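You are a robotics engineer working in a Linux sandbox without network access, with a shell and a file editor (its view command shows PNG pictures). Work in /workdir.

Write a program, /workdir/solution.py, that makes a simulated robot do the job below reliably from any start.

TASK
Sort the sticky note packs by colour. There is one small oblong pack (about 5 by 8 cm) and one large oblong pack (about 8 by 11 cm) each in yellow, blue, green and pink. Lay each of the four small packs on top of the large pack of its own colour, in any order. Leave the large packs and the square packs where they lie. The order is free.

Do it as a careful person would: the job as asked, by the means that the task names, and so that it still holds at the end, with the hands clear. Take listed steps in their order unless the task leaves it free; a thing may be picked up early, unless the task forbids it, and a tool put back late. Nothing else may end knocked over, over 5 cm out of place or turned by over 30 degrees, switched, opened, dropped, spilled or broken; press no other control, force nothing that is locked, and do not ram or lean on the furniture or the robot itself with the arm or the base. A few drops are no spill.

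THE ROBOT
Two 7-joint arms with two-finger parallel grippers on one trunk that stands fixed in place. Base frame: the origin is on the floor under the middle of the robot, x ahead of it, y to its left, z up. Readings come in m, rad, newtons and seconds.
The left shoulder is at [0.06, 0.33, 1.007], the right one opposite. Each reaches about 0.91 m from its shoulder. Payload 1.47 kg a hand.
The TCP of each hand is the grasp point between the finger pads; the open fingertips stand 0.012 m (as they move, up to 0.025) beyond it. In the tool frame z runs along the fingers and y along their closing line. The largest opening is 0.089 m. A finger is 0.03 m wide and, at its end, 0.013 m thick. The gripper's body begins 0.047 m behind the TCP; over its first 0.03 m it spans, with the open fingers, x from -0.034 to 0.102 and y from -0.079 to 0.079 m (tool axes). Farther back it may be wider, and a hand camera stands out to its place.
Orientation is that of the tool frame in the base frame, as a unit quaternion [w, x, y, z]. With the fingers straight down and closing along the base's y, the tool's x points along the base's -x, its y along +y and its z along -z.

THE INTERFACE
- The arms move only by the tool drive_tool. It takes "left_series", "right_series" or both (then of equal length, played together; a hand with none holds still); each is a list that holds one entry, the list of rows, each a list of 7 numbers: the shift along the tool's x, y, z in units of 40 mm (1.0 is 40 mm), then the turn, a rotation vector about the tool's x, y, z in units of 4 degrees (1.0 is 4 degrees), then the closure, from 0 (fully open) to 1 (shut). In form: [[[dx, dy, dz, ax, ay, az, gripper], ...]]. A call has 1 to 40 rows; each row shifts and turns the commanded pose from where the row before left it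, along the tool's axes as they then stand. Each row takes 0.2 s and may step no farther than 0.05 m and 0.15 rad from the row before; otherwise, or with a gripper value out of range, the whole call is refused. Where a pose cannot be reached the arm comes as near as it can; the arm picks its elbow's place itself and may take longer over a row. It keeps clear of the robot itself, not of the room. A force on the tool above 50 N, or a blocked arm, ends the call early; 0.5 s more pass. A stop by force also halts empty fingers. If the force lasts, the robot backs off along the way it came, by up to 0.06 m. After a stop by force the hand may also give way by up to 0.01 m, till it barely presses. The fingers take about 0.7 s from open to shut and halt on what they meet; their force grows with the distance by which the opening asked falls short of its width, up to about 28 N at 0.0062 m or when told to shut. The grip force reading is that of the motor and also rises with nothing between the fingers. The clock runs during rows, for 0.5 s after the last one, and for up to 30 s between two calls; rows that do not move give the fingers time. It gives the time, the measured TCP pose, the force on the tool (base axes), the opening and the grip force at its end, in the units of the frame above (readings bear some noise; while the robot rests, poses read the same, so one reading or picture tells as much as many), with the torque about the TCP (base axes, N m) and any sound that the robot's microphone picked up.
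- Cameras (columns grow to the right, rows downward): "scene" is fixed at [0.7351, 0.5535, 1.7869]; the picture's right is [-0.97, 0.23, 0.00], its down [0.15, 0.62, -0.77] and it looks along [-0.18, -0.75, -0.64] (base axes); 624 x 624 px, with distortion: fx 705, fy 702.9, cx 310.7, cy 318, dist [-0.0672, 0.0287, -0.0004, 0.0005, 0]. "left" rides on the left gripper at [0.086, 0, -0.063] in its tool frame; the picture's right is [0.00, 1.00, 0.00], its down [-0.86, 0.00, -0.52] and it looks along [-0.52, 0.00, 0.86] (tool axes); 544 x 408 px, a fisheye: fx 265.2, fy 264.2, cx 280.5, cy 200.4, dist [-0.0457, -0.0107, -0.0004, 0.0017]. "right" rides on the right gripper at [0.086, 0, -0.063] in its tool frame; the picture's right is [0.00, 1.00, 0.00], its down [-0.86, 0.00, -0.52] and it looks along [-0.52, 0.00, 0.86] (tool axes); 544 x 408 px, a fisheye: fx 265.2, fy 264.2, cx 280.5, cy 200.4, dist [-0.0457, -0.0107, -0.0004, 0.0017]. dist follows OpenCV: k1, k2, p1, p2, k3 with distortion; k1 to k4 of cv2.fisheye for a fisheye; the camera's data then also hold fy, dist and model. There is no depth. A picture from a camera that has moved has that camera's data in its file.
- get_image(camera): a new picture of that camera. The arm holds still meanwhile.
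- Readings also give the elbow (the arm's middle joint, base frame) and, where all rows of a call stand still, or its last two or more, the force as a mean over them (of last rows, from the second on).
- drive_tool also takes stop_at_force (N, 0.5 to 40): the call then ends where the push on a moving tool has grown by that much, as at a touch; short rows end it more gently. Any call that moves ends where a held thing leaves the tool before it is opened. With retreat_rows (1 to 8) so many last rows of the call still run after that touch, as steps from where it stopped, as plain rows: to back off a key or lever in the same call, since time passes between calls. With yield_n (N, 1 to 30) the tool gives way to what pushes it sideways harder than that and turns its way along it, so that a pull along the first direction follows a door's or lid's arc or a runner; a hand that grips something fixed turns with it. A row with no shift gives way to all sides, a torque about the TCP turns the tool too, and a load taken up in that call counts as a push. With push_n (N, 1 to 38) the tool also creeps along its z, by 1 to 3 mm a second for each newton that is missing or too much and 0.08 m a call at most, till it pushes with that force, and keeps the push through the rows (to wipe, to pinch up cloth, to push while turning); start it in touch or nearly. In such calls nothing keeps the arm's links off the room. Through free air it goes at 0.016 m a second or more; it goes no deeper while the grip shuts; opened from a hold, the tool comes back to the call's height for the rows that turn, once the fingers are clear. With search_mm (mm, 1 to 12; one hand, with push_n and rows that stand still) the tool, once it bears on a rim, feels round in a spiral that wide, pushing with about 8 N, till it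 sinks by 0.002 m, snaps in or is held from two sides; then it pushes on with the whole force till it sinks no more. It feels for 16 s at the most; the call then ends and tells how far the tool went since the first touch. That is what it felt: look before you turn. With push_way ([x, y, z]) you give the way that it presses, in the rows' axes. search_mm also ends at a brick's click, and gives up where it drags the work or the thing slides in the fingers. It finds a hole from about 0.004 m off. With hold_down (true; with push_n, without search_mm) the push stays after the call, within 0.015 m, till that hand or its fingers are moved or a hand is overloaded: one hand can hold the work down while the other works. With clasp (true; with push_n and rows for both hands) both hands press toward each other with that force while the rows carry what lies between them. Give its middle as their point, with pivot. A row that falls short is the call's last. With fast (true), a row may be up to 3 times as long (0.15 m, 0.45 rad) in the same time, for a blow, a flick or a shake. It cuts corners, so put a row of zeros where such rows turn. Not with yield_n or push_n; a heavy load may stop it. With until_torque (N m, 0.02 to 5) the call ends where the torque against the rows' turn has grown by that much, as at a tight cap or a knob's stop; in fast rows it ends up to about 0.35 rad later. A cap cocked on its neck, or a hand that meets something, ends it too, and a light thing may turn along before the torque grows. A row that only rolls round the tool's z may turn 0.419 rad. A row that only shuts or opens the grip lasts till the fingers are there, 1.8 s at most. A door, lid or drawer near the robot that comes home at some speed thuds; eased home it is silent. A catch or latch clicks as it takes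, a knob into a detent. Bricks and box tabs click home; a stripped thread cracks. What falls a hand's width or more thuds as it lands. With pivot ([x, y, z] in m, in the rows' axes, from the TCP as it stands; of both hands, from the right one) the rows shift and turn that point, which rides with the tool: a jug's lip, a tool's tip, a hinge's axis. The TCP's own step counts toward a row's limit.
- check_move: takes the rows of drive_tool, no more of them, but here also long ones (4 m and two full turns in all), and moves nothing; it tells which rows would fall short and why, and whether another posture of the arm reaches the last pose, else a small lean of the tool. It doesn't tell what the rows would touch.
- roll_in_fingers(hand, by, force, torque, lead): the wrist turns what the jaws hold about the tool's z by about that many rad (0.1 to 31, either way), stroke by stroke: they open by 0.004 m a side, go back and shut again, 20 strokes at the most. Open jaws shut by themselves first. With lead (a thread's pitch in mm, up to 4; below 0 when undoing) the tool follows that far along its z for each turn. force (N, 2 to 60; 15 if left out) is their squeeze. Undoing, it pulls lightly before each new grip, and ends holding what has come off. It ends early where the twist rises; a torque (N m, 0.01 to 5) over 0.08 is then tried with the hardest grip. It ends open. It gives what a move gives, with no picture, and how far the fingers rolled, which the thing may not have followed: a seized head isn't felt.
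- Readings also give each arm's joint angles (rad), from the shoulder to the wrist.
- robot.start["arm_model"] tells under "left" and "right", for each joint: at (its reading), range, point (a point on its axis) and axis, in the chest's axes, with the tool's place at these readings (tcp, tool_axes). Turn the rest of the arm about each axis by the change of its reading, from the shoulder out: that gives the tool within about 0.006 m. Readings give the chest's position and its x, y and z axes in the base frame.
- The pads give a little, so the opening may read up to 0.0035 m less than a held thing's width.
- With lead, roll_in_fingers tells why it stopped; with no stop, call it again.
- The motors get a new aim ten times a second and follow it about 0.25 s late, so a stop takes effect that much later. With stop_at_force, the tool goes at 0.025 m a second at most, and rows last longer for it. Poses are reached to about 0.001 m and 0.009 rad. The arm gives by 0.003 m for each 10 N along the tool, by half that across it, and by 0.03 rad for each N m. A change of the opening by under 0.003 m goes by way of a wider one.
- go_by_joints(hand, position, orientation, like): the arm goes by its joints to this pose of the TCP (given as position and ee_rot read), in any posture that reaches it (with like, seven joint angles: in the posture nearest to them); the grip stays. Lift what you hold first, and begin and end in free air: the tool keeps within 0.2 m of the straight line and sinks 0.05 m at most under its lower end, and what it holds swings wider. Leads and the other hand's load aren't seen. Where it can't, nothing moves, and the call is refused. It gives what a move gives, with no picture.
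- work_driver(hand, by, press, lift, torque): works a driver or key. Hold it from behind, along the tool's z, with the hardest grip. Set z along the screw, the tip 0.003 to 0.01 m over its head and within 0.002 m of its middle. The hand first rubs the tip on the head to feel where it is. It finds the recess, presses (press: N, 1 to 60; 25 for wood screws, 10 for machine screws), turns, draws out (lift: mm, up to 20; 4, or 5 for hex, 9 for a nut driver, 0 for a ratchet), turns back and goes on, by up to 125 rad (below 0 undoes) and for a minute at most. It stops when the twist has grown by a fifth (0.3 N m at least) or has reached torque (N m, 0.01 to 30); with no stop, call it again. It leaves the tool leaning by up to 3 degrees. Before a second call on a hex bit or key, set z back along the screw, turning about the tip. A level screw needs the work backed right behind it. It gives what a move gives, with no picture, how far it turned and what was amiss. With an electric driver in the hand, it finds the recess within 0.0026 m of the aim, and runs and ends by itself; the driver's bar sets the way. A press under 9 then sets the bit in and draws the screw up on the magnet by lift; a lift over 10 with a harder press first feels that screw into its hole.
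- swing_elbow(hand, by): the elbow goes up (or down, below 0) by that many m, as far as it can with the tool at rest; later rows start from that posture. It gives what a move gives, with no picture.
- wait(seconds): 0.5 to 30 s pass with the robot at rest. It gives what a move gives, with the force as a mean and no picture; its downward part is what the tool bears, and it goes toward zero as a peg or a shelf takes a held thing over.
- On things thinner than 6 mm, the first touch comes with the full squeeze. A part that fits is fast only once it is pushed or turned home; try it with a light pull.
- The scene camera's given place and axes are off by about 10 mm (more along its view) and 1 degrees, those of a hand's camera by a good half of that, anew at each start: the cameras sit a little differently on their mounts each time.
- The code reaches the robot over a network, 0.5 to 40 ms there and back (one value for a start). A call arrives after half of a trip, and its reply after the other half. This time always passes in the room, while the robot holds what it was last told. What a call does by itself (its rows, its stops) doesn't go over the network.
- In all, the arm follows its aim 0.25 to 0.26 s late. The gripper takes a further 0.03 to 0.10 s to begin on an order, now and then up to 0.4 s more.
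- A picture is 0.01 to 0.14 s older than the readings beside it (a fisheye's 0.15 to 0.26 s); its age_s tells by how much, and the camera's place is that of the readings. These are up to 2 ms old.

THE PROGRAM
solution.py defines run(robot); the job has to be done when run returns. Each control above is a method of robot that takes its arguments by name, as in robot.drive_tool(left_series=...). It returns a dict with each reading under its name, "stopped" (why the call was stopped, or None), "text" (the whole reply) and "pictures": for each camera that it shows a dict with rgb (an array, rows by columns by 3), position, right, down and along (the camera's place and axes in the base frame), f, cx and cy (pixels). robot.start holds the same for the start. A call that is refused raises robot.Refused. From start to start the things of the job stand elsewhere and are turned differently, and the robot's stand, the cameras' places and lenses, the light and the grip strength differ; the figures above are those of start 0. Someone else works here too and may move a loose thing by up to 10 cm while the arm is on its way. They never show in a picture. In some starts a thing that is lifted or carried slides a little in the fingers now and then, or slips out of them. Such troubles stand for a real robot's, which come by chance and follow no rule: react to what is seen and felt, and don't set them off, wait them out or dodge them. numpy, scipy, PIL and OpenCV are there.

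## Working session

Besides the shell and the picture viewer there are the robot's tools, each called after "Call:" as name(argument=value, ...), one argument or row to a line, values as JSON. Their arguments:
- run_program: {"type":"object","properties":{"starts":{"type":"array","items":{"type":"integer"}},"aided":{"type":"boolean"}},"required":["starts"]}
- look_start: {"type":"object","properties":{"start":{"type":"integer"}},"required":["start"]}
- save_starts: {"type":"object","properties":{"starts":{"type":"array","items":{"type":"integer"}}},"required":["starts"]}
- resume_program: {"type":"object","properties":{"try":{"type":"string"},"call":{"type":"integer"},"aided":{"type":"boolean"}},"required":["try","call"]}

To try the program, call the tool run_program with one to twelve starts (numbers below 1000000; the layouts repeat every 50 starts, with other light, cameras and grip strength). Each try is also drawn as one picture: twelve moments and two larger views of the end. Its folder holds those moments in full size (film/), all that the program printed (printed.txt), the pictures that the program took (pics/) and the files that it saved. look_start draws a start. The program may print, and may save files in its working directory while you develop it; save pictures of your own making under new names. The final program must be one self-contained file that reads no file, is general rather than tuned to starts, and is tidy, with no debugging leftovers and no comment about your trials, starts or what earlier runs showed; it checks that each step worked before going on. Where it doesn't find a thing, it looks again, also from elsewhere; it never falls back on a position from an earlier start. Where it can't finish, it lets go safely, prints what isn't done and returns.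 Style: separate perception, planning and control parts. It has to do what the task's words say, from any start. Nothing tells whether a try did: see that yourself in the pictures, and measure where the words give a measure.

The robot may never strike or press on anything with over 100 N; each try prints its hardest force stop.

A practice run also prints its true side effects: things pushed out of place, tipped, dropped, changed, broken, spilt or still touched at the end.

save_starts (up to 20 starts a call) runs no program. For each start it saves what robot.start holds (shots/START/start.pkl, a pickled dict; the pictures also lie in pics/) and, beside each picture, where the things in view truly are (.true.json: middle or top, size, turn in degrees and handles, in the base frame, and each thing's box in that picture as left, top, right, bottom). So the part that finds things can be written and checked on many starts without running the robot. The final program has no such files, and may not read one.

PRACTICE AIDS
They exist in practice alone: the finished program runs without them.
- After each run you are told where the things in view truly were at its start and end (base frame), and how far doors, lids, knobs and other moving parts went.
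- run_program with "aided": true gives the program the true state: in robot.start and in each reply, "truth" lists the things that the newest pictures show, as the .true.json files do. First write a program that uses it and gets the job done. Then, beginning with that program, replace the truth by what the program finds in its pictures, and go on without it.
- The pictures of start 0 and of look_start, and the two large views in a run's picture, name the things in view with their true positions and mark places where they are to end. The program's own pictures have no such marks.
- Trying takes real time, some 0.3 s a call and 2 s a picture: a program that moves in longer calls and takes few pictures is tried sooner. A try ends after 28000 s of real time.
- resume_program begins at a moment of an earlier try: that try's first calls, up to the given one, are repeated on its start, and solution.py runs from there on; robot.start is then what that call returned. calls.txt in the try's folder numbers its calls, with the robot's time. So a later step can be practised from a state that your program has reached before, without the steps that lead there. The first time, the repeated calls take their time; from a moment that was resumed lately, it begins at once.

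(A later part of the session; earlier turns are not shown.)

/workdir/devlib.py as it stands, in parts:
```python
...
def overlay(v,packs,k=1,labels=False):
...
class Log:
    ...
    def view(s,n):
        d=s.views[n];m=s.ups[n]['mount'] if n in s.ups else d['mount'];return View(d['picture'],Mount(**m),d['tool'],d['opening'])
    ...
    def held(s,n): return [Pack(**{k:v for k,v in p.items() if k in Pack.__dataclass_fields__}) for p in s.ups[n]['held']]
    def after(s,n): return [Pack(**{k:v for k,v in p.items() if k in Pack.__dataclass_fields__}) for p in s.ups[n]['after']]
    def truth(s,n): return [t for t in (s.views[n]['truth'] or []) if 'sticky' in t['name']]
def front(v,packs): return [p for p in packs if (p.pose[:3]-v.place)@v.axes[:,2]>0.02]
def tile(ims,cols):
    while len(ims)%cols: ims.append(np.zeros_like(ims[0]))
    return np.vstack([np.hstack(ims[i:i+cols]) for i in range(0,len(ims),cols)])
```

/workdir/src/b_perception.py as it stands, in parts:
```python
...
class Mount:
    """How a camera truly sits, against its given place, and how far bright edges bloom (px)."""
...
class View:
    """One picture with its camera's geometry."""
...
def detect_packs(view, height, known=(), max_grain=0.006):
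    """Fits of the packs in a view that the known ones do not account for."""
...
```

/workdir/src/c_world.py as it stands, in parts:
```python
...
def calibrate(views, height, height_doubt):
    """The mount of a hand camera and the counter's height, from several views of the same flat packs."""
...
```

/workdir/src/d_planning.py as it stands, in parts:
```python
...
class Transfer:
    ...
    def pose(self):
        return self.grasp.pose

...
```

Call:
run_program(
  starts=[214,215,216,217,218,219,220,221,222,223,224,225],
  aided=true,
)

```text
start 214: the program ran to its end; ended at 640 s after 561 calls; force stops 0; side effects: none; picture: runs/023_start214/film.png
truly, at the start (base frame, m): small sticky note pack middle [0.643, 0.393, 0.925], turned 125.0 degrees; large sticky note pack middle [0.887, 0.193, 0.925], turned -84.0 degrees; small sticky note pack middle [0.899, 0.316, 0.933], turned -18.0 degrees; large sticky note pack middle [0.888, 0.072, 0.925], turned -86.0 degrees; small sticky note pack middle [0.893, 0.417, 0.925], turned -4.0 degrees; large sticky note pack middle [0.861, -0.053, 0.925], turned 2.0 degrees; small sticky note pack middle [0.462, 0.452, 0.925], turned 94.0 degrees; large sticky note pack middle [0.882, -0.181, 0.925], turned -94.0 degrees; square sticky note pack middle [0.569, 0.632, 0.925], turned -111.0 degrees; square sticky note pack middle [0.578, 0.758, 0.925], turned -57.0 degrees; square sticky note pack middle [0.588, 0.509, 0.925], turned -73.0 degrees; square sticky note pack middle [0.715, -0.051, 0.925], turned -94.0 degrees
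truly, at the end (base frame, m): small sticky note pack middle [0.884, 0.194, 0.935], turned -174.0 degrees; large sticky note pack middle [0.887, 0.193, 0.925], turned -84.0 degrees; small sticky note pack middle [0.89, 0.074, 0.935], turned 4.0 degrees; large sticky note pack middle [0.889, 0.072, 0.925], turned -85.0 degrees; small sticky note pack middle [0.859, -0.053, 0.935], turned -30.0 degrees; large sticky note pack middle [0.861, -0.053, 0.925], turned 2.0 degrees; small sticky note pack middle [0.777, -0.16, 0.935], turned -14.0 degrees; large sticky note pack middle [0.882, -0.181, 0.925], turned -94.0 degrees; square sticky note pack middle [0.588, 0.509, 0.925], turned -73.0 degrees; square sticky note pack middle [0.569, 0.632, 0.925], turned -111.0 degrees; face mask pouch middle [0.742, -0.496, 1.001], turned -98.0 degrees; face mask pouch middle [0.736, -0.388, 1.003], turned -94.0 degrees; arm sleeve pack middle [0.736, -0.682, 1.035], turned -93.0 degrees; arm sleeve pack middle [0.76, -0.626, 1.016], turned -92.0 degrees
ow: a pack was not seen where it was expected
yellow: the pack slipped out of the fingers
pink: a pack was not seen where it was expected
pink: a pack was not seen where it was expected
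pink: a pack was not seen where it was expected
pink: a pack was not seen where it was expected
pink: a pack was not seen where it was expected
pink: a pack was not seen where it was expected
pink: a pack was not seen where it was expected
pink: a pack was not seen where it was expected
pink: a pack was not seen where it was expected
pink: a pack was not seen where it was expected
pink: a pack was not seen where it was expected
pink: a pack was not seen where it was expected
pink: a pack was not seen where it was expected
pink: a pack was not seen where it was expected
pink: a pack was not seen where it was expected
pink: a pack was not seen where it was expected
pink: a pack was not seen where it was expected
pink: a pack was not seen where it was expected
pink: a pack was not seen where it was expected
pink: a pack was not seen where it was expected
pink: a pack was not seen where it was expected
pink: a pack was not seen where it was expected
pink: a pack was not seen where it was expected
pink: a pack was not seen where it was expected
pink: a pack was not seen where it was expected
pink: a pack was not seen where it was expected
pink: a pack was not seen where it was expected
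pink: a pack was not seen where it was expected
pink: a pack was not seen where it was expected
pink: a pack was not seen where it was expected
pink: a pack was not seen where it was expected
pink: a pack was not seen where it was expected
pink: a pack was not seen where it was expected
pink: a pack was not seen where it was expected
pink: a pack was not seen where it was expected
pink: a pack was not seen where it was expected
pink: a pack was not seen where it was expected
pink: a pack was not seen where it was expected
pink: a pack was not seen where it was expected
pink: a pack was not seen where it was expected
pink: a pack was not seen where it was expected
pink: a pack was not seen where it was expected
pink: a pack was not seen where it was expected
pink: a pack was not seen where it was expected
pink: a pack was not seen where it was expected
pink: a pack was not seen where it was expected
pink: a pack was not seen where it was expected
pink: a pack was not seen where it was expected
Not done: no small pack was seen on its large pack for pink.
t=640s cpu=190s calls=561 views=111 h=0.9203

start 215: the program ran to its end; ended at 228 s after 177 calls; force stops 0; side effects: none; picture: runs/023_start215/film.png
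truly, at the start (base frame, m): small sticky note pack middle [0.481, 0.584, 0.925], turned -145.0 degrees; large sticky note pack middle [0.687, 0.393, 0.925], turned -84.0 degrees; small sticky note pack middle [0.699, 0.516, 0.933], turned -18.0 degrees; large sticky note pack middle [0.688, 0.272, 0.925], turned -86.0 degrees; small sticky note pack middle [0.692, 0.676, 0.926], turned 134.0 degrees; large sticky note pack middle [0.686, 0.138, 0.925], turned -93.0 degrees; small sticky note pack middle [0.292, 0.695, 0.925], turned -85.0 degrees; large sticky note pack middle [0.682, 0.019, 0.925], turned -94.0 degrees; square sticky note pack middle [0.515, 0.149, 0.925], turned -94.0 degrees; square sticky note pack middle [0.585, 0.019, 0.925], turned -93.0 degrees; face mask pouch middle [0.536, -0.188, 1.003], turned -94.0 degrees; square sticky note pack middle [0.583, 0.267, 0.925], turned -81.0 degrees; face mask pouch middle [0.587, -0.171, 0.998], turned -92.0 degrees; face mask pouch middle [0.626, -0.178, 0.996], turned -93.0 degrees; rice wine bottle middle [0.495, 0.047, 0.731], turned -90.0 degrees; rice wine bottle middle [0.495, 0.111, 0.731], turned -85.0 degrees
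truly, at the end (base frame, m): small sticky note pack middle [0.685, 0.393, 0.935], turned -174.0 degrees; large sticky note pack middle [0.687, 0.393, 0.925], turned -84.0 degrees; small sticky note pack middle [0.689, 0.274, 0.935], turned 5.0 degrees; large sticky note pack middle [0.689, 0.272, 0.925], turned -85.0 degrees; small sticky note pack middle [0.689, 0.139, 0.935], turned 177.0 degrees; large sticky note pack middle [0.686, 0.138, 0.925], turned -93.0 degrees; small sticky note pack middle [0.684, 0.017, 0.935], turned 166.0 degrees; large sticky note pack middle [0.682, 0.019, 0.925], turned -94.0 degrees; arm sleeve pack middle [0.536, -0.482, 1.035], turned -93.0 degrees; arm sleeve pack middle [0.56, -0.426, 1.016], turned -92.0 degrees; arm sleeve pack middle [0.583, -0.436, 0.998], turned -96.0 degrees; arm sleeve pack middle [0.616, -0.621, 1.045], turned -85.0 degrees; arm sleeve pack middle [0.616, -0.601, 1.024], turned -91.0 degrees; face mask pouch middle [0.542, -0.296, 1.001], turned -98.0 degrees; arm sleeve pack middle [0.612, -0.592, 1.002], turned -88.0 degrees; face mask pouch middle [0.638, -0.393, 0.985], turned -90.0 degrees
Done: each small pack lies on the large pack of its colour.
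t=228s cpu=35s calls=177 views=26 h=0.9199

start 216: the program ran to its end; ended at 257 s after 207 calls; force stops 0; side effects: none; picture: runs/023_start216/film.png
truly, at the start (base frame, m): small sticky note pack middle [0.381, 0.57, 0.925], turned 96.0 degrees; large sticky note pack middle [0.668, 0.409, 0.925], turned 13.0 degrees; small sticky note pack middle [0.699, 0.516, 0.933], turned -18.0 degrees; large sticky note pack middle [0.688, 0.272, 0.925], turned -86.0 degrees; small sticky note pack middle [0.693, 0.617, 0.925], turned -4.0 degrees; large sticky note pack middle [0.686, 0.138, 0.925], turned -93.0 degrees; small sticky note pack middle [0.26, 0.677, 0.925], turned -81.0 degrees; large sticky note pack middle [0.682, 0.019, 0.925], turned -94.0 degrees; square sticky note pack middle [0.515, 0.149, 0.925], turned -94.0 degrees; face mask pouch middle [0.536, -0.188, 1.003], turned -94.0 degrees; square sticky note pack middle [0.585, 0.019, 0.925], turned -93.0 degrees; face mask pouch middle [0.587, -0.171, 0.998], turned -92.0 degrees; square sticky note pack middle [0.388, 0.709, 0.925], turned -73.0 degrees; face mask pouch middle [0.626, -0.178, 0.996], turned -93.0 degrees; square sticky note pack middle [0.583, 0.267, 0.925], turned -81.0 degrees; face mask pouch middle [0.542, -0.296, 1.001], turned -98.0 degrees
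truly, at the end (base frame, m): small sticky note pack middle [0.672, 0.41, 0.935], turned 33.0 degrees; large sticky note pack middle [0.668, 0.409, 0.925], turned 13.0 degrees; small sticky note pack middle [0.688, 0.275, 0.935], turned 4.0 degrees; large sticky note pack middle [0.689, 0.272, 0.925], turned -86.0 degrees; small sticky note pack middle [0.686, 0.139, 0.935], turned -7.0 degrees; large sticky note pack middle [0.686, 0.138, 0.925], turned -93.0 degrees; small sticky note pack middle [0.684, 0.018, 0.935], turned 166.0 degrees; large sticky note pack middle [0.682, 0.019, 0.925], turned -94.0 degrees; arm sleeve pack middle [0.536, -0.482, 1.035], turned -93.0 degrees; arm sleeve pack middle [0.56, -0.426, 1.016], turned -92.0 degrees; arm sleeve pack middle [0.583, -0.436, 0.998], turned -96.0 degrees; arm sleeve pack middle [0.616, -0.621, 1.045], turned -85.0 degrees; arm sleeve pack middle [0.616, -0.601, 1.024], turned -91.0 degrees; face mask pouch middle [0.542, -0.296, 1.001], turned -98.0 degrees; arm sleeve pack middle [0.612, -0.592, 1.002], turned -88.0 degrees; face mask pouch middle [0.638, -0.393, 0.985], turned -90.0 degrees
yellow: a finger landed on something
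yellow: a pack was not seen where it was expected
Done: each small pack lies on the large pack of its colour.
t=257s cpu=33s calls=207 views=28 h=0.9209

start 217: the program ran to its end; ended at 300 s after 244 calls; force stops 0; side effects: none; picture: runs/023_start217/film.png
truly, at the start (base frame, m): small sticky note pack middle [0.631, -0.113, 0.925], turned -130.0 degrees; large sticky note pack middle [0.752, -0.471, 0.925], turned 121.0 degrees; small sticky note pack middle [0.859, -0.412, 0.933], turned -63.0 degrees; large sticky note pack middle [0.679, -0.577, 0.925], turned -130.0 degrees; small sticky note pack middle [0.936, -0.282, 0.925], turned -63.0 degrees; large sticky note pack middle [0.583, -0.67, 0.925], turned -138.0 degrees; small sticky note pack middle [0.678, 0.029, 0.925], turned 129.0 degrees; large sticky note pack middle [0.496, -0.752, 0.925], turned -139.0 degrees; square sticky note pack middle [0.47, -0.541, 0.925], turned -139.0 degrees; bottle cap middle [0.473, -0.509, 0.826], turned -139.0 degrees; square sticky note pack middle [0.602, -0.506, 0.925], turned -126.0 degrees; square sticky note pack middle [0.427, -0.683, 0.925], turned -138.0 degrees; bottle cap middle [0.518, -0.464, 0.826], turned -134.0 degrees; bottle cap middle [0.524, -0.533, 0.826], turned -131.0 degrees; bottle cap middle [0.563, -0.42, 0.826], turned -136.0 degrees; bottle cap middle [0.569, -0.487, 0.826], turned -135.0 degrees
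truly, at the end (base frame, m): small sticky note pack middle [0.751, -0.472, 0.935], turned 141.0 degrees; large sticky note pack middle [0.752, -0.472, 0.925], turned 121.0 degrees; small sticky note pack middle [0.682, -0.576, 0.935], turned -44.0 degrees; large sticky note pack middle [0.68, -0.577, 0.925], turned -131.0 degrees; small sticky note pack middle [0.584, -0.669, 0.935], turned -53.0 degrees; large sticky note pack middle [0.583, -0.67, 0.925], turned -138.0 degrees; small sticky note pack middle [0.497, -0.754, 0.935], turned 119.0 degrees; large sticky note pack middle [0.496, -0.752, 0.925], turned -139.0 degrees; square sticky note pack middle [0.47, -0.541, 0.925], turned -139.0 degrees; square sticky note pack middle [0.427, -0.683, 0.925], turned -138.0 degrees; square sticky note pack middle [0.602, -0.506, 0.925], turned -126.0 degrees; face mask pouch middle [0.246, -0.795, 1.003], turned -139.0 degrees; bottle cap middle [0.473, -0.509, 0.826], turned -139.0 degrees; face mask pouch middle [0.294, -0.819, 0.998], turned -137.0 degrees; bottle cap middle [0.518, -0.464, 0.826], turned -134.0 degrees; bottle cap middle [0.524, -0.533, 0.826], turned -131.0 degrees
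green: a pack was not seen where it was expected
blue: a pack was not seen where it was expected
Done: each small pack lies on the large pack of its colour.
t=300s cpu=40s calls=244 views=29 h=0.9193

start 218: the program ran to its end; ended at 230 s after 179 calls; force stops 0; side effects: none; picture: runs/023_start218/film.png
truly, at the start (base frame, m): small sticky note pack middle [0.469, 0.588, 0.925], turned -118.0 degrees; large sticky note pack middle [0.737, 0.393, 0.925], turned -84.0 degrees; small sticky note pack middle [0.749, 0.516, 0.933], turned -18.0 degrees; large sticky note pack middle [0.738, 0.272, 0.925], turned -86.0 degrees; small sticky note pack middle [0.716, 0.648, 0.925], turned 178.0 degrees; large sticky note pack middle [0.736, 0.138, 0.925], turned -93.0 degrees; small sticky note pack middle [0.32, 0.676, 0.925], turned -85.0 degrees; large sticky note pack middle [0.732, 0.019, 0.925], turned -94.0 degrees; square sticky note pack middle [0.565, 0.149, 0.925], turned -94.0 degrees; face mask pouch middle [0.586, -0.188, 1.003], turned -94.0 degrees; square sticky note pack middle [0.635, 0.019, 0.925], turned -93.0 degrees; face mask pouch middle [0.637, -0.171, 0.998], turned -92.0 degrees; square sticky note pack middle [0.438, 0.709, 0.925], turned -73.0 degrees; square sticky note pack middle [0.633, 0.267, 0.925], turned -81.0 degrees; face mask pouch middle [0.676, -0.178, 0.996], turned -93.0 degrees; face mask pouch middle [0.592, -0.296, 1.001], turned -98.0 degrees
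truly, at the end (base frame, m): small sticky note pack middle [0.734, 0.393, 0.935], turned -174.0 degrees; large sticky note pack middle [0.738, 0.393, 0.925], turned -84.0 degrees; small sticky note pack middle [0.738, 0.275, 0.935], turned 5.0 degrees; large sticky note pack middle [0.738, 0.272, 0.925], turned -86.0 degrees; small sticky note pack middle [0.74, 0.138, 0.935], turned 177.0 degrees; large sticky note pack middle [0.736, 0.138, 0.925], turned -93.0 degrees; small sticky note pack middle [0.731, 0.02, 0.935], turned 166.0 degrees; large sticky note pack middle [0.732, 0.019, 0.925], turned -94.0 degrees; arm sleeve pack middle [0.586, -0.482, 1.035], turned -93.0 degrees; arm sleeve pack middle [0.61, -0.426, 1.016], turned -92.0 degrees; arm sleeve pack middle [0.633, -0.436, 0.998], turned -96.0 degrees; face mask pouch middle [0.592, -0.296, 1.001], turned -98.0 degrees; arm sleeve pack middle [0.666, -0.621, 1.045], turned -85.0 degrees; arm sleeve pack middle [0.666, -0.601, 1.024], turned -91.0 degrees; arm sleeve pack middle [0.662, -0.592, 1.002], turned -88.0 degrees; square sticky note pack middle [0.438, 0.709, 0.925], turned -73.0 degrees
Done: each small pack lies on the large pack of its colour.
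t=230s cpu=38s calls=179 views=25 h=0.9197

start 219: the program ran to its end; ended at 224 s after 182 calls; force stops 0; side effects: none; picture: runs/023_start219/film.png
truly, at the start (base frame, m): small sticky note pack middle [0.399, 0.593, 0.925], turned -153.0 degrees; large sticky note pack middle [0.669, 0.395, 0.925], turned -177.0 degrees; small sticky note pack middle [0.699, 0.516, 0.933], turned -18.0 degrees; large sticky note pack middle [0.688, 0.272, 0.925], turned -86.0 degrees; small sticky note pack middle [0.693, 0.617, 0.925], turned -4.0 degrees; large sticky note pack middle [0.686, 0.138, 0.925], turned -93.0 degrees; small sticky note pack middle [0.264, 0.654, 0.925], turned -76.0 degrees; large sticky note pack middle [0.682, 0.019, 0.925], turned -94.0 degrees; face mask pouch middle [0.536, -0.188, 1.003], turned -94.0 degrees; square sticky note pack middle [0.515, 0.149, 0.925], turned -94.0 degrees; square sticky note pack middle [0.585, 0.019, 0.925], turned -93.0 degrees; face mask pouch middle [0.587, -0.171, 0.998], turned -92.0 degrees; face mask pouch middle [0.626, -0.178, 0.996], turned -93.0 degrees; face mask pouch middle [0.542, -0.296, 1.001], turned -98.0 degrees; square sticky note pack middle [0.388, 0.709, 0.925], turned -73.0 degrees; square sticky note pack middle [0.583, 0.267, 0.925], turned -81.0 degrees
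truly, at the end (base frame, m): small sticky note pack middle [0.666, 0.394, 0.935], turned -157.0 degrees; large sticky note pack middle [0.669, 0.395, 0.925], turned -177.0 degrees; small sticky note pack middle [0.689, 0.275, 0.935], turned 5.0 degrees; large sticky note pack middle [0.688, 0.272, 0.925], turned -86.0 degrees; small sticky note pack middle [0.682, 0.142, 0.935], turned -8.0 degrees; large sticky note pack middle [0.686, 0.138, 0.925], turned -93.0 degrees; small sticky note pack middle [0.683, 0.02, 0.935], turned 166.0 degrees; large sticky note pack middle [0.682, 0.019, 0.925], turned -94.0 degrees; arm sleeve pack middle [0.536, -0.482, 1.035], turned -93.0 degrees; arm sleeve pack middle [0.56, -0.426, 1.016], turned -92.0 degrees; arm sleeve pack middle [0.583, -0.436, 0.998], turned -96.0 degrees; arm sleeve pack middle [0.616, -0.621, 1.045], turned -85.0 degrees; arm sleeve pack middle [0.616, -0.601, 1.024], turned -91.0 degrees; face mask pouch middle [0.542, -0.296, 1.001], turned -98.0 degrees; arm sleeve pack middle [0.612, -0.592, 1.002], turned -88.0 degrees; face mask pouch middle [0.638, -0.393, 0.985], turned -90.0 degrees
pink: the pack slipped out of the fingers
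Done: each small pack lies on the large pack of its colour.
t=224s cpu=38s calls=182 views=27 h=0.9215

start 220: the program ran to its end; ended at 233 s after 190 calls; force stops 0; side effects: none; picture: runs/023_start220/film.png
truly, at the start (base frame, m): small sticky note pack middle [0.411, 0.58, 0.925], turned 41.0 degrees; large sticky note pack middle [0.637, 0.393, 0.925], turned -84.0 degrees; small sticky note pack middle [0.649, 0.516, 0.933], turned -18.0 degrees; large sticky note pack middle [0.638, 0.272, 0.925], turned -86.0 degrees; small sticky note pack middle [0.643, 0.617, 0.925], turned -4.0 degrees; large sticky note pack middle [0.636, 0.138, 0.925], turned -93.0 degrees; small sticky note pack middle [0.205, 0.688, 0.925], turned 72.0 degrees; large sticky note pack middle [0.632, 0.019, 0.925], turned -94.0 degrees; face mask pouch middle [0.486, -0.188, 1.003], turned -94.0 degrees; square sticky note pack middle [0.535, 0.019, 0.925], turned -93.0 degrees; face mask pouch middle [0.537, -0.171, 0.998], turned -92.0 degrees; square sticky note pack middle [0.591, 0.55, 0.925], turned -105.0 degrees; square sticky note pack middle [0.338, 0.709, 0.925], turned -73.0 degrees; square sticky note pack middle [0.465, 0.149, 0.925], turned -94.0 degrees; face mask pouch middle [0.576, -0.178, 0.996], turned -93.0 degrees; square sticky note pack middle [0.533, 0.267, 0.925], turned -81.0 degrees
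truly, at the end (base frame, m): small sticky note pack middle [0.641, 0.394, 0.935], turned 7.0 degrees; large sticky note pack middle [0.638, 0.393, 0.925], turned -84.0 degrees; small sticky note pack middle [0.639, 0.275, 0.935], turned 5.0 degrees; large sticky note pack middle [0.639, 0.272, 0.925], turned -85.0 degrees; small sticky note pack middle [0.633, 0.14, 0.935], turned -3.0 degrees; large sticky note pack middle [0.636, 0.138, 0.925], turned -93.0 degrees; small sticky note pack middle [0.632, 0.014, 0.935], turned -14.0 degrees; large sticky note pack middle [0.633, 0.019, 0.925], turned -94.0 degrees; arm sleeve pack middle [0.486, -0.482, 1.035], turned -93.0 degrees; arm sleeve pack middle [0.51, -0.426, 1.016], turned -92.0 degrees; arm sleeve pack middle [0.533, -0.436, 0.998], turned -96.0 degrees; arm sleeve pack middle [0.566, -0.621, 1.045], turned -85.0 degrees; arm sleeve pack middle [0.566, -0.601, 1.024], turned -91.0 degrees; arm sleeve pack middle [0.562, -0.592, 1.002], turned -88.0 degrees; face mask pouch middle [0.492, -0.296, 1.001], turned -98.0 degrees; face mask pouch middle [0.588, -0.393, 0.985], turned -90.0 degrees
green: the fingers did not close on the pack
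Done: each small pack lies on the large pack of its colour.
t=233s cpu=35s calls=190 views=27 h=0.9206

start 221: the program ran to its end; ended at 258 s after 208 calls; force stops 0; side effects: none; picture: runs/023_start221/film.png
truly, at the start (base frame, m): small sticky note pack middle [0.366, 0.595, 0.925], turned 85.0 degrees; large sticky note pack middle [0.637, 0.393, 0.925], turned -84.0 degrees; small sticky note pack middle [0.649, 0.516, 0.933], turned -18.0 degrees; large sticky note pack middle [0.638, 0.272, 0.925], turned -86.0 degrees; small sticky note pack middle [0.631, 0.662, 0.925], turned 143.0 degrees; large sticky note pack middle [0.636, 0.138, 0.925], turned -93.0 degrees; small sticky note pack middle [0.216, 0.713, 0.925], turned -118.0 degrees; large sticky note pack middle [0.632, 0.019, 0.925], turned -94.0 degrees; square sticky note pack middle [0.465, 0.149, 0.925], turned -94.0 degrees; square sticky note pack middle [0.535, 0.019, 0.925], turned -93.0 degrees; face mask pouch middle [0.486, -0.188, 1.003], turned -94.0 degrees; face mask pouch middle [0.537, -0.171, 0.998], turned -92.0 degrees; square sticky note pack middle [0.533, 0.267, 0.925], turned -81.0 degrees; face mask pouch middle [0.576, -0.178, 0.996], turned -93.0 degrees; square sticky note pack middle [0.338, 0.709, 0.925], turned -73.0 degrees; square sticky note pack middle [0.591, 0.55, 0.925], turned -105.0 degrees
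truly, at the end (base frame, m): small sticky note pack middle [0.638, 0.394, 0.935], turned 6.0 degrees; large sticky note pack middle [0.637, 0.393, 0.925], turned -84.0 degrees; small sticky note pack middle [0.638, 0.275, 0.935], turned 4.0 degrees; large sticky note pack middle [0.639, 0.272, 0.925], turned -86.0 degrees; small sticky note pack middle [0.639, 0.14, 0.935], turned 177.0 degrees; large sticky note pack middle [0.636, 0.138, 0.925], turned -93.0 degrees; small sticky note pack middle [0.634, 0.02, 0.935], turned 166.0 degrees; large sticky note pack middle [0.633, 0.019, 0.925], turned -94.0 degrees; arm sleeve pack middle [0.486, -0.482, 1.035], turned -93.0 degrees; arm sleeve pack middle [0.51, -0.426, 1.016], turned -92.0 degrees; arm sleeve pack middle [0.533, -0.436, 0.998], turned -96.0 degrees; arm sleeve pack middle [0.566, -0.621, 1.045], turned -85.0 degrees; arm sleeve pack middle [0.566, -0.601, 1.024], turned -91.0 degrees; arm sleeve pack middle [0.562, -0.592, 1.002], turned -88.0 degrees; face mask pouch middle [0.492, -0.296, 1.001], turned -98.0 degrees; face mask pouch middle [0.588, -0.393, 0.985], turned -90.0 degrees
green: the pack slipped out of the fingers
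Done: each small pack lies on the large pack of its colour.
t=258s cpu=38s calls=208 views=27 h=0.9201

start 222: the program ran to its end; ended at 232 s after 193 calls; force stops 0; side effects: none; picture: runs/023_start222/film.png
truly, at the start (base frame, m): small sticky note pack middle [0.284, 0.602, 0.925], turned 19.0 degrees; large sticky note pack middle [0.637, 0.394, 0.925], turned -84.0 degrees; small sticky note pack middle [0.649, 0.516, 0.933], turned -18.0 degrees; large sticky note pack middle [0.638, 0.272, 0.925], turned -85.0 degrees; small sticky note pack middle [0.643, 0.617, 0.925], turned -4.0 degrees; large sticky note pack middle [0.622, 0.145, 0.925], turned -18.0 degrees; small sticky note pack middle [0.175, 0.682, 0.925], turned 106.0 degrees; large sticky note pack middle [0.632, 0.019, 0.925], turned -94.0 degrees; face mask pouch middle [0.486, -0.188, 1.003], turned -94.0 degrees; face mask pouch middle [0.537, -0.171, 0.998], turned -92.0 degrees; square sticky note pack middle [0.535, 0.019, 0.925], turned -93.0 degrees; square sticky note pack middle [0.465, 0.149, 0.925], turned -94.0 degrees; face mask pouch middle [0.576, -0.178, 0.996], turned -93.0 degrees; face mask pouch middle [0.493, -0.296, 1.001], turned -98.0 degrees; arm sleeve pack middle [0.614, -0.235, 0.981], turned 0.0 degrees; square sticky note pack middle [0.533, 0.267, 0.925], turned -81.0 degrees
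truly, at the end (base frame, m): small sticky note pack middle [0.64, 0.392, 0.935], turned 6.0 degrees; large sticky note pack middle [0.637, 0.393, 0.925], turned -84.0 degrees; small sticky note pack middle [0.638, 0.274, 0.935], turned -56.0 degrees; large sticky note pack middle [0.638, 0.272, 0.925], turned -86.0 degrees; small sticky note pack middle [0.616, 0.145, 0.935], turned 2.0 degrees; large sticky note pack middle [0.622, 0.145, 0.925], turned -18.0 degrees; small sticky note pack middle [0.632, 0.014, 0.935], turned -14.0 degrees; large sticky note pack middle [0.632, 0.019, 0.925], turned -94.0 degrees; arm sleeve pack middle [0.486, -0.482, 1.035], turned -93.0 degrees; arm sleeve pack middle [0.51, -0.426, 1.016], turned -92.0 degrees; arm sleeve pack middle [0.533, -0.436, 0.998], turned -96.0 degrees; arm sleeve pack middle [0.567, -0.621, 1.045], turned -85.0 degrees; arm sleeve pack middle [0.566, -0.601, 1.024], turned -91.0 degrees; arm sleeve pack middle [0.562, -0.592, 1.002], turned -88.0 degrees; face mask pouch middle [0.493, -0.296, 1.001], turned -98.0 degrees; face mask pouch middle [0.588, -0.393, 0.985], turned -90.0 degrees
pink: the pack slipped out of the fingers
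Done: each small pack lies on the large pack of its colour.
t=232s cpu=35s calls=193 views=27 h=0.9203

start 223: the program ran to its end; ended at 225 s after 177 calls; force stops 0; side effects: none; picture: runs/023_start223/film.png
truly, at the start (base frame, m): small sticky note pack middle [0.361, 0.594, 0.925], turned -113.0 degrees; large sticky note pack middle [0.737, 0.394, 0.925], turned -84.0 degrees; small sticky note pack middle [0.749, 0.516, 0.933], turned -18.0 degrees; large sticky note pack middle [0.738, 0.272, 0.925], turned -85.0 degrees; small sticky note pack middle [0.743, 0.617, 0.925], turned -4.0 degrees; large sticky note pack middle [0.736, 0.138, 0.925], turned -93.0 degrees; small sticky note pack middle [0.225, 0.696, 0.925], turned -90.0 degrees; large sticky note pack middle [0.732, 0.019, 0.925], turned -94.0 degrees; square sticky note pack middle [0.565, 0.149, 0.925], turned -94.0 degrees; face mask pouch middle [0.586, -0.188, 1.003], turned -94.0 degrees; square sticky note pack middle [0.635, 0.019, 0.925], turned -93.0 degrees; face mask pouch middle [0.637, -0.171, 0.998], turned -92.0 degrees; square sticky note pack middle [0.437, 0.709, 0.925], turned -73.0 degrees; face mask pouch middle [0.676, -0.178, 0.996], turned -93.0 degrees; square sticky note pack middle [0.633, 0.267, 0.925], turned -81.0 degrees
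truly, at the end (base frame, m): small sticky note pack middle [0.735, 0.394, 0.935], turned -174.0 degrees; large sticky note pack middle [0.737, 0.394, 0.925], turned -84.0 degrees; small sticky note pack middle [0.739, 0.275, 0.935], turned 5.0 degrees; large sticky note pack middle [0.738, 0.272, 0.925], turned -85.0 degrees; small sticky note pack middle [0.735, 0.139, 0.935], turned -11.0 degrees; large sticky note pack middle [0.736, 0.138, 0.925], turned -93.0 degrees; small sticky note pack middle [0.733, 0.02, 0.935], turned 166.0 degrees; large sticky note pack middle [0.732, 0.019, 0.925], turned -94.0 degrees; arm sleeve pack middle [0.586, -0.482, 1.035], turned -93.0 degrees; arm sleeve pack middle [0.61, -0.426, 1.016], turned -92.0 degrees; arm sleeve pack middle [0.633, -0.436, 0.998], turned -96.0 degrees; face mask pouch middle [0.593, -0.296, 1.001], turned -98.0 degrees; arm sleeve pack middle [0.667, -0.621, 1.045], turned -85.0 degrees; arm sleeve pack middle [0.666, -0.601, 1.024], turned -91.0 degrees; arm sleeve pack middle [0.662, -0.592, 1.002], turned -88.0 degrees; square sticky note pack middle [0.437, 0.709, 0.925], turned -73.0 degrees
yellow: the pack slipped out of the fingers
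Done: each small pack lies on the large pack of its colour.
t=225s cpu=34s calls=177 views=28 h=0.9209

start 224: the program ran to its end; ended at 267 s after 225 calls; force stops 0; side effects: none; picture: runs/023_start224/film.png
truly, at the start (base frame, m): small sticky note pack middle [0.28, 0.58, 0.925], turned 155.0 degrees; large sticky note pack middle [0.637, 0.393, 0.925], turned -84.0 degrees; small sticky note pack middle [0.649, 0.516, 0.933], turned -18.0 degrees; large sticky note pack middle [0.638, 0.272, 0.925], turned -86.0 degrees; small sticky note pack middle [0.643, 0.617, 0.925], turned -4.0 degrees; large sticky note pack middle [0.636, 0.138, 0.925], turned -93.0 degrees; small sticky note pack middle [0.155, 0.712, 0.925], turned 170.0 degrees; large sticky note pack middle [0.632, 0.019, 0.925], turned -94.0 degrees; square sticky note pack middle [0.465, 0.149, 0.925], turned -94.0 degrees; square sticky note pack middle [0.535, 0.019, 0.925], turned -93.0 degrees; face mask pouch middle [0.486, -0.188, 1.003], turned -94.0 degrees; face mask pouch middle [0.537, -0.171, 0.998], turned -92.0 degrees; bottle cap middle [0.445, 0.047, 0.826], turned -90.0 degrees; bottle cap middle [0.445, -0.016, 0.826], turned -86.0 degrees; bottle cap middle [0.445, 0.111, 0.826], turned -85.0 degrees; square sticky note pack middle [0.338, 0.709, 0.925], turned -73.0 degrees
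truly, at the end (base frame, m): small sticky note pack middle [0.637, 0.393, 0.935], turned -174.0 degrees; large sticky note pack middle [0.637, 0.393, 0.925], turned -84.0 degrees; small sticky note pack middle [0.637, 0.274, 0.935], turned 5.0 degrees; large sticky note pack middle [0.639, 0.272, 0.925], turned -85.0 degrees; small sticky note pack middle [0.635, 0.14, 0.935], turned -9.0 degrees; large sticky note pack middle [0.636, 0.137, 0.925], turned -93.0 degrees; small sticky note pack middle [0.633, 0.019, 0.935], turned 166.0 degrees; large sticky note pack middle [0.633, 0.019, 0.925], turned -94.0 degrees; arm sleeve pack middle [0.486, -0.482, 1.035], turned -93.0 degrees; arm sleeve pack middle [0.51, -0.426, 1.016], turned -92.0 degrees; arm sleeve pack middle [0.533, -0.436, 0.998], turned -96.0 degrees; arm sleeve pack middle [0.566, -0.621, 1.045], turned -85.0 degrees; arm sleeve pack middle [0.566, -0.601, 1.024], turned -91.0 degrees; arm sleeve pack middle [0.562, -0.592, 1.002], turned -88.0 degrees; face mask pouch middle [0.492, -0.296, 1.001], turned -98.0 degrees; face mask pouch middle [0.588, -0.393, 0.985], turned -90.0 degrees
pink: a pack was not seen where it was expected
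pink: the pack slipped out of the fingers
Done: each small pack lies on the large pack of its colour.
t=267s cpu=38s calls=225 views=28 h=0.9205

start 225: the program ran to its end; ended at 272 s after 214 calls; force stops 0; side effects: none; picture: runs/023_start225/film.png
truly, at the start (base frame, m): small sticky note pack middle [0.6, -0.459, 0.925], turned -113.0 degrees; large sticky note pack middle [0.394, -0.737, 0.925], turned -174.0 degrees; small sticky note pack middle [0.516, -0.749, 0.933], turned -108.0 degrees; large sticky note pack middle [0.272, -0.738, 0.925], turned -175.0 degrees; small sticky note pack middle [0.663, -0.711, 0.925], turned -180.0 degrees; large sticky note pack middle [0.142, -0.71, 0.925], turned 100.0 degrees; small sticky note pack middle [0.73, -0.275, 0.925], turned -114.0 degrees; large sticky note pack middle [0.019, -0.732, 0.925], turned 176.0 degrees; square sticky note pack middle [0.267, -0.633, 0.925], turned -171.0 degrees; square sticky note pack middle [0.149, -0.565, 0.925], turned 176.0 degrees; bottle cap middle [0.301, -0.545, 0.826], turned 179.0 degrees; bottle cap middle [0.365, -0.545, 0.826], turned -177.0 degrees; bottle cap middle [0.238, -0.545, 0.826], turned -179.0 degrees; bottle cap middle [0.258, -0.597, 0.826], turned 180.0 degrees; square sticky note pack middle [0.019, -0.635, 0.925], turned 177.0 degrees; square sticky note pack middle [0.55, -0.691, 0.925], turned 165.0 degrees
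truly, at the end (base frame, m): small sticky note pack middle [0.394, -0.732, 0.935], turned 95.0 degrees; large sticky note pack middle [0.394, -0.737, 0.925], turned -174.0 degrees; small sticky note pack middle [0.274, -0.737, 0.935], turned -86.0 degrees; large sticky note pack middle [0.272, -0.738, 0.925], turned -175.0 degrees; small sticky note pack middle [0.142, -0.713, 0.935], turned 84.0 degrees; large sticky note pack middle [0.142, -0.71, 0.925], turned 100.0 degrees; small sticky note pack middle [0.018, -0.733, 0.935], turned 76.0 degrees; large sticky note pack middle [0.019, -0.732, 0.925], turned 176.0 degrees; square sticky note pack middle [0.267, -0.633, 0.925], turned -171.0 degrees; square sticky note pack middle [0.55, -0.69, 0.925], turned 166.0 degrees; square sticky note pack middle [0.149, -0.565, 0.925], turned 176.0 degrees; bottle cap middle [0.365, -0.545, 0.826], turned -177.0 degrees; bottle cap middle [0.301, -0.545, 0.826], turned 179.0 degrees; bottle cap middle [0.238, -0.545, 0.826], turned -179.0 degrees; bottle cap middle [0.258, -0.597, 0.826], turned 180.0 degrees; square sticky note pack middle [0.709, -0.437, 0.925], turned -163.0 degrees
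pink: the fingers did not close on the pack
Done: each small pack lies on the large pack of its colour.
t=272s cpu=42s calls=214 views=30 h=0.9193
```

```bash
cd /workdir; grep -v "park\|> next_step" runs/023_start214/trace.txt | awk '/sort\(pink/{f=1} f' | cut -c1-200 | head -75
```

```text
  45.7 c32  > sort(pink)
  45.7 c32   < next_step Transfer(left L35 p[ 0.  0. -9.] op0.078 c0.4 [0.459 0.453 0.9213|94 -0 -35] spot=[0.714 0.146 0.9303|20 0 0]) cpu10
  45.7 c32   > travel(left, [0.462 0.418 0.9763|94 0 -35], 0.0890)
  74.1 c39   update view#9 n=16 smp:3/0/-0 sqp:4/0/0 sqg:3/0/0
  74.1 c39   < next_step Transfer(left L35 p[ 0.  0. -9.] op0.078 c0.4 [0.459 0.452 0.9213|94 -0 -35] spot=[0.714 0.146 0.9303|20 0 0]) cpu11
  74.1 c39   > pick(left, grasp, small-pink[0.459 0.452 0.9303|94 -0 0])
  74.1 c39    > descend(left, grasp, 0.0030, [[0.459 0.452 0.9313|94 -0 -35] [0.459 0.452 0.9533|94 0 -35]])
  93.1 c45   > carry(left, [0.714 0.146 0.9303|20 0 0])
  99.8 c47   > look_in_hand(left, pink)
 100.8 c49    update view#10 n=15 sqb:1/0/0 lab:4/0/1 lay:2/0/0 lag:2/0/0 smp:2/-0/0
 100.8 c49   < look_in_hand [sqb lab lay lag]
 100.8 c49   > lay_down(left, pink, [0.714 0.146 0.9303|20 0 0])
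 105.3 c52    ! drive_tool stopped: stopped in row 7 (left hand): the force on the tool changed by as much as was asked; the c
 105.3 c52    > release(left, pink)
 107.8 c54   < next_step Transfer(right L45 p[-8.  0. -9.] op0.078 c0.8 [0.707 0.143 0.9213|20 0 -45] spot=None)
 107.8 c54    > travel(left, [0.386 0.482 1.2103|25 0 -15], 0.0890)
 114.6 c58   > calibrate(right)
 114.6 c58    > travel(right, [0.667 -0.027 1.0925|84 0 -35], 0.0890)
 119.6 c62    > travel(right, [0.769 0.007 1.0601|-6 0 -40], 0.0890)
 126.2 c68    > travel(right, [0.683 -0.056 1.1182|24 0 -48], 0.0890)
 129.8 c72   < calibrate [view#11 view#12 view#13] cpu6
 129.8 c72   > travel(right, [0.674 0.131 0.9763|20 0 -45], 0.0890)
 138.5 c76   update view#14 n=16 sqg:8/0/-1 smp:2/7/-1 smy:8/0/1 lag:10/0/-0 lay:8/0/-1 sqb:5/0/-0 lab:6/0/-0
 138.5 c76   < next_step Transfer(right L45 p[-8.  0. -9.] op0.078 c0.5 [0.706 0.142 0.9279|19 -0 -47] spot=None)
 138.5 c76   > pick(right, grasp, small-pink[0.714 0.145 0.9371|19 -0 -2])
 138.5 c76    > descend(right, grasp, 0.0030, [[0.706 0.142 0.9379|19 -0 -47] [0.706 0.142 0.9533|19 0 -45]])
 147.9 c82   > bring_to_large(right, pink)
 147.9 c82    > carry(right, [0.882 -0.183 0.9403|-14 0 0])
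 153.9 c87    > look_in_hand(right, pink)
 155.0 c89     update view#15 n=15 lag:3/0/-0 lap:8/0/-1 smp:2/6/-1
 155.0 c89    < look_in_hand [lag lap]
 155.0 c89    > carry(right, [0.885 -0.188 0.9403|-25 0 0])
 156.9 c91    > look_in_hand(right, pink)
 157.9 c93     update view#16 n=15 lag:5/0/-0 lap:5/0/-1 smp:2/6/-1
 157.9 c93    < look_in_hand [lag lap]
 157.9 c93    > carry(right, [0.885 -0.185 0.9403|-15 0 0])
 159.8 c95    > look_in_hand(right, pink)
 160.9 c97     update view#17 n=15 lag:3/0/-0 lap:8/0/-1 smp:2/7/0
 160.9 c97    < look_in_hand [lag lap]
 160.9 c97    > carry(right, [0.885 -0.188 0.9403|-25 0 0])
 163.0 c99    > look_in_hand(right, pink)
 164.1 c101    update view#18 n=15 lag:5/0/-0 lap:5/0/-1 smp:3/7/-1
 164.1 c101   < look_in_hand [lag lap]
 164.1 c101   > carry(right, [0.885 -0.185 0.9403|-15 0 0])
 166.1 c103   > look_in_hand(right, pink)
 167.2 c105    update view#19 n=15 lag:3/0/-0 lap:7/0/-1 smp:3/7/-1
 167.2 c105   < look_in_hand [lag lap]
 167.2 c105  < bring_to_large RAISED the large pack was not seen where it was expected
 167.2 c105  > set_down_nearby(right, pink)
 170.6 c106   ! drive_tool stopped: stopped in row 10 (right hand): the force on the tool changed by as much as was asked; the
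 170.6 c106   > release(right, pink)
 173.0 c108  < next_step Transfer(right L45 p[-16.   0.  -9.] op0.078 c1.0 [0.762 -0.153 0.9313|-15 -0 -45] spot=None)
 173.0 c108  > travel(right, [0.728 -0.144 0.9863|-15 0 -45], 0.0890)
 176.2 c112  update view#20 n=16 smp:3/6/-1 lab:14/0/-0 lag:3/0/-0 lap:8/0/-1
 176.2 c112  < next_step Transfer(right L45 p[-22.   0.  -9.] op0.078 c1.1 [0.757 -0.152 0.9368|-15 1 -46] spot=None)
 176.2 c112  > travel(right, [0.723 -0.143 0.9918|-15 0 -46], 0.0890)
 179.4 c116  update view#21 n=16 smp:3/1/-2 lab:13/0/-0 sqb:9/0/-0 lag:3/0/-0 lap:8/0/-1
 179.4 c116  < next_step Transfer(right L45 p[-16.   0.  -9.] op0.078 c0.9 [0.763 -0.153 0.9320|-16 0 -46] spot=None)
 179.4 c116  > travel(right, [0.729 -0.143 0.9870|-16 0 -46], 0.0890)
 182.7 c120  update view#22 n=16 smp:2/1/-1 lab:13/0/-0 sqb:9/0/-0 lag:3/0/-0 lap:8/0/-1
 182.7 c120  < next_step Transfer(right L45 p[-22.   0.  -9.] op0.078 c1.2 [0.756 -0.152 0.9319|-15 0 -46] spot=None)
 182.7 c120  > travel(right, [0.722 -0.143 0.9869|-15 0 -46], 0.0890)
 185.9 c124  update view#23 n=16 smp:3/1/-2 lab:14/0/-0 sqb:9/0/-0 lag:3/0/-0 lap:9/0/-1
 185.9 c124  < next_step Transfer(right L45 p[-22.   0.  -9.] op0.078 c1.1 [0.757 -0.152 0.9320|-16 0 -45] spot=None)
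 185.9 c124  > travel(right, [0.724 -0.142 0.9870|-16 0 -45], 0.0890)
 188.9 c128  update view#24 n=16 smp:2/6/-1 lab:14/0/-0 sqb:9/0/-0 lag:3/0/-0 lap:9/0/-1
 188.9 c128  < next_step Transfer(right L45 p[-22.   0.  -9.] op0.078 c1.2 [0.757 -0.152 0.9362|-15 2 -47] spot=None)
 188.9 c128  > travel(right, [0.723 -0.143 0.9912|-15 0 -47], 0.0890)
 192.3 c132  update view#25 n=16 smp:3/1/0 lab:14/0/-0 sqb:9/0/-0 lag:3/0/-0 lap:8/0/-1
 192.3 c132  < next_step Transfer(right L45 p[-22.   0.  -9.] op0.078 c1.2 [0.757 -0.152 0.9320|-14 0 -45] spot=None)
 192.3 c132  > travel(right, [0.723 -0.144 0.9870|-14 0 -45], 0.0890)
 195.3 c136  update view#26 n=16 smp:3/1/-1 lab:14/0/-0 sqb:7/0/-0 lag:3/0/-0 lap:9/0/-1
 195.3 c136  < next_step Transfer(right L45 p[-22.   0.  -9.] op0.078 c1.1 [0.757 -0.151 0.9319|-15 0 -46] spot=None)
 195.3 c136  > travel(right, [0.723 -0.142 0.9869|-15 0 -46], 0.0890)
 198.3 c140  update view#27 n=16 smp:2/7/-1 lab:13/0/-0 sqb:9/0/-0 lag:3/0/-0 lap:9/0/-1
```

```bash
cd /workdir; export OMP_NUM_THREADS=1 OPENBLAS_NUM_THREADS=1; tail -3 runs/023_start214/trace.txt | cut -c1-400; cat > t_cal.py <<'E'
from devlib import *
lg=Log('023_start214');V=[View(lg.views[n]['picture'],Mount(),lg.views[n]['tool'],lg.views[n]['opening']) for n in (11,12,13)]
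ims=[]
for v in V:
    F=detect_packs(v,.9303,max_grain=.003);print([(f.pack.kind[:2]+f.pack.colour[0],f.pack.pose[:3].round(3).tolist()) for f in F]);ims.append(overlay(v,[f.pack for f in F]))
for n in (14,15,21):
    v=lg.view(n);ims.append(overlay(v,front(v,lg.after(n)+lg.held(n))))
cv2.imwrite('view/show.png',tile(ims,3))
print(calibrate(V,.9203,.001))
E
python3 t_cal.py
```

```text
 639.6 c561 > park(right)
 639.6 c561 height 0.9203 left:[-0.0013  0.0013 -0.002 ] [ 0.0025 -0.0024  0.0027] 0.13 right:[0.0134 0.0065 0.0164] [ 0.0064  0.0011 -0.009 ] 0.21
 639.6 c561 {'doubt': '0.0000', 'along_axis': '[0.014 1.   ]', 'inward': '[ 1.    -0.014]', 'panel': '0.9413', 'start': '-0.2336', 'length': '1.0577', 'table_start': '0.6346', 'table_depth': '0.4885'}
[('lay', [0.88, 0.196, 0.923]), ('sqb', [0.775, 0.065, 0.928]), ('lab', [0.881, 0.077, 0.925]), ('smb', [0.897, 0.327, 0.922]), ('sqg', [0.709, -0.051, 0.932]), ('lag', [0.851, -0.053, 0.93]), ('smp', [0.705, 0.145, 0.927])]
[('lay', [0.887, 0.201, 0.929]), ('sqb', [0.783, 0.072, 0.932]), ('smb', [0.899, 0.326, 0.935]), ('lab', [0.889, 0.084, 0.927]), ('lag', [0.86, -0.046, 0.928]), ('sqp', [0.786, -0.176, 0.93]), ('lap', [0.883, -0.177, 0.926])]
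[('lay', [0.882, 0.202, 0.926]), ('sqb', [0.778, 0.072, 0.929]), ('lab', [0.884, 0.085, 0.926]), ('sqg', [0.713, -0.045, 0.931]), ('lag', [0.855, -0.046, 0.928]), ('smp', [0.709, 0.152, 0.93]), ('lap', [0.879, -0.177, 0.926])]
(Mount(turn=array([0.01330493, 0.00647197, 0.01627607]), shift=array([ 0.00640388,  0.00114608, -0.00879381]), bloom=np.float64(0.20316912229577982)), np.float64(0.925982743082268))
```

View /workdir/view/show.png

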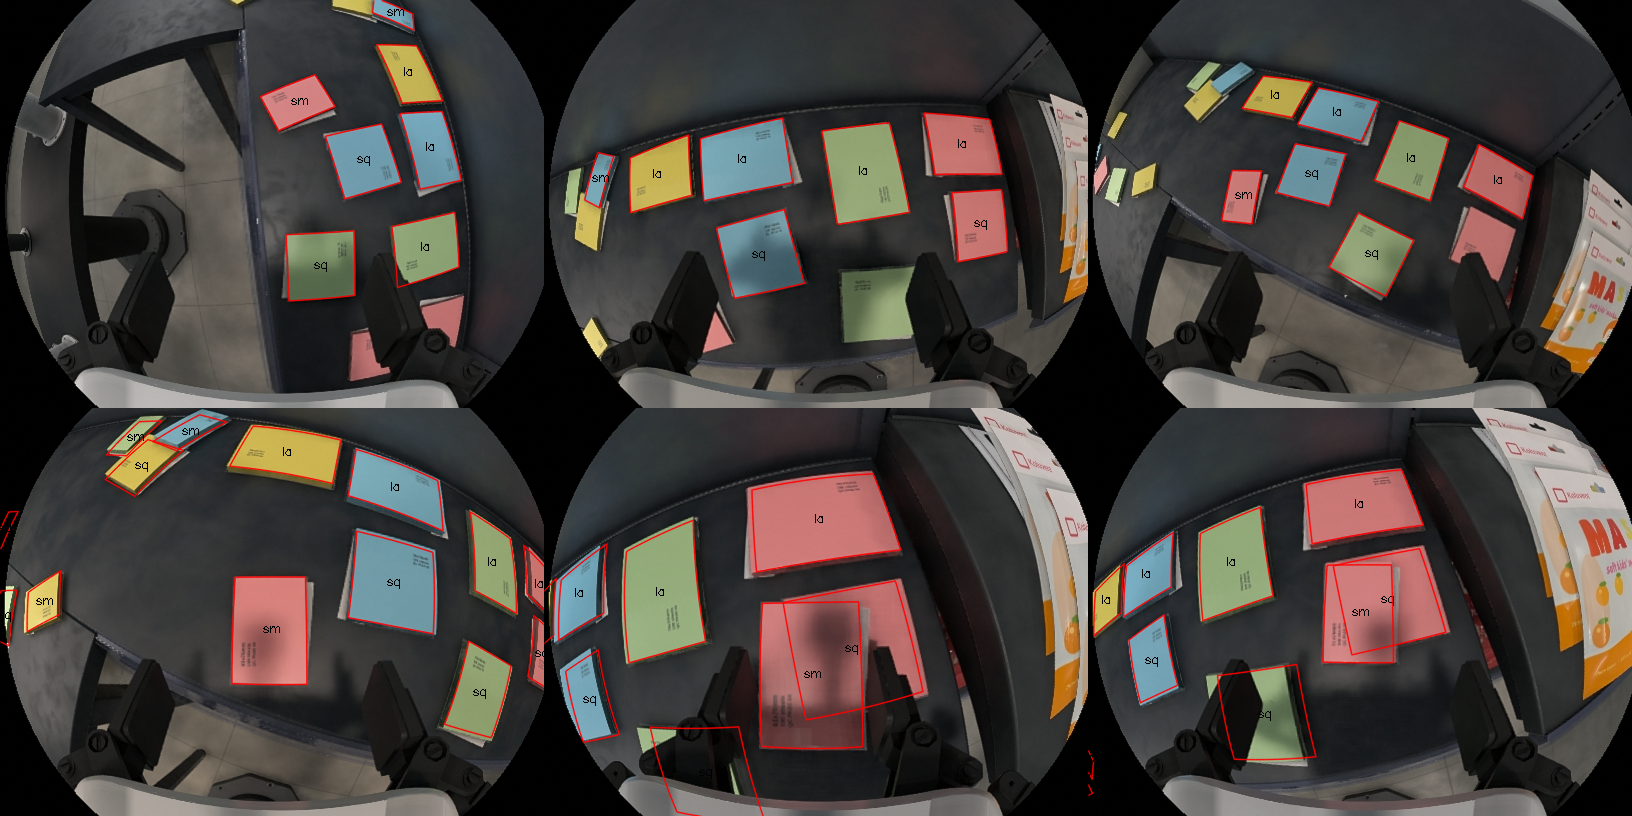

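```bash
cd /workdir; export OMP_NUM_THREADS=1 OPENBLAS_NUM_THREADS=1; grep -l "calibrate(" runs/*/trace.txt | while read f; do n=$(grep -c "> calibrate(" $f); [ $n -gt 1 ] && echo $f $(grep "< calibrate" $f | sed 's/.*calibrate//' | tr '\n' ' '); done
cat > t_cal.py <<'E'
from devlib import *
import re
def ev(lg,m,ns):
    E=[];firm=0;tot=0
    for n in ns:
        d=lg.views[n];v=View(d['picture'],m,d['tool'],d['opening'])
        for f in detect_packs(v,.93,max_grain=.0015):
            T=[t for t in lg.truth(n) if t['name'].split()[0]==f.pack.kind]
            if not T: continue
            t=min(T,key=lambda t:np.hypot(*(f.pack.xy-t['centre'][:2])))
            E.append([*(f.pack.xy-t['centre'][:2]),f.pack.pose[2]-.005-t['centre'][2]])
    E=np.array(E)*1000;return f"n={len(E)} mean{E.mean(0).round(1)} rms{np.sqrt((E**2).mean(0)).round(1)}"
for run in sys.argv[1:]:
    lg=Log(run);tr=open(f'runs/{run}/trace.txt').read()
    ns=[int(x) for x in re.findall(r'#(\d+)',re.findall(r'< calibrate (\[.*\])',tr)[1])]
    h=float(re.search(r'height (0\.\d+) left',tr)[1])
    mine=lambda n:lg.views[n]['tool'] is not None and lg.views[n]['picture']['cx']==lg.views[ns[0]]['picture']['cx']
    later=[n for n in lg.views if n>ns[-1] and mine(n)][:6]
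    for dbt in (.001,0):
        V=[View(lg.views[n]['picture'],Mount(),lg.views[n]['tool'],lg.views[n]['opening']) for n in ns]
        m,lv=calibrate(V,h,dbt);print(run,dbt,np.round(m.turn,4),np.round(m.shift,4),round(m.bloom,2),round(lv,4),ev(lg,m,later))
E
python3 t_cal.py 023_start214
```

```text
runs/008_start14/trace.txt [view#3 view#4 view#5] cpu6 [view#11 view#12 view#13] cpu9
runs/008_start17/trace.txt [view#3 view#4 view#5] cpu8 [view#9 view#10 view#11] cpu6
runs/012_start14/trace.txt [view#3 view#4 view#5] cpu6 [view#11 view#12 view#13] cpu10
runs/023_start214/trace.txt [view#3 view#4 view#5] cpu4 [view#11 view#12 view#13] cpu6
023_start214 0.001 [0.0133 0.0065 0.0163] [ 0.0064  0.0011 -0.0088] 0.2 0.926 n=13 mean[-21.1  -1.4   2.5] rms[43.6  3.2  8. ]
023_start214 0 [0.0111 0.0057 0.0066] [ 0.0066  0.0023 -0.0015] 0.01 0.9203 n=11 mean[-8.7 -1.7 -1.6] rms[27.8  3.1  4.2]
```

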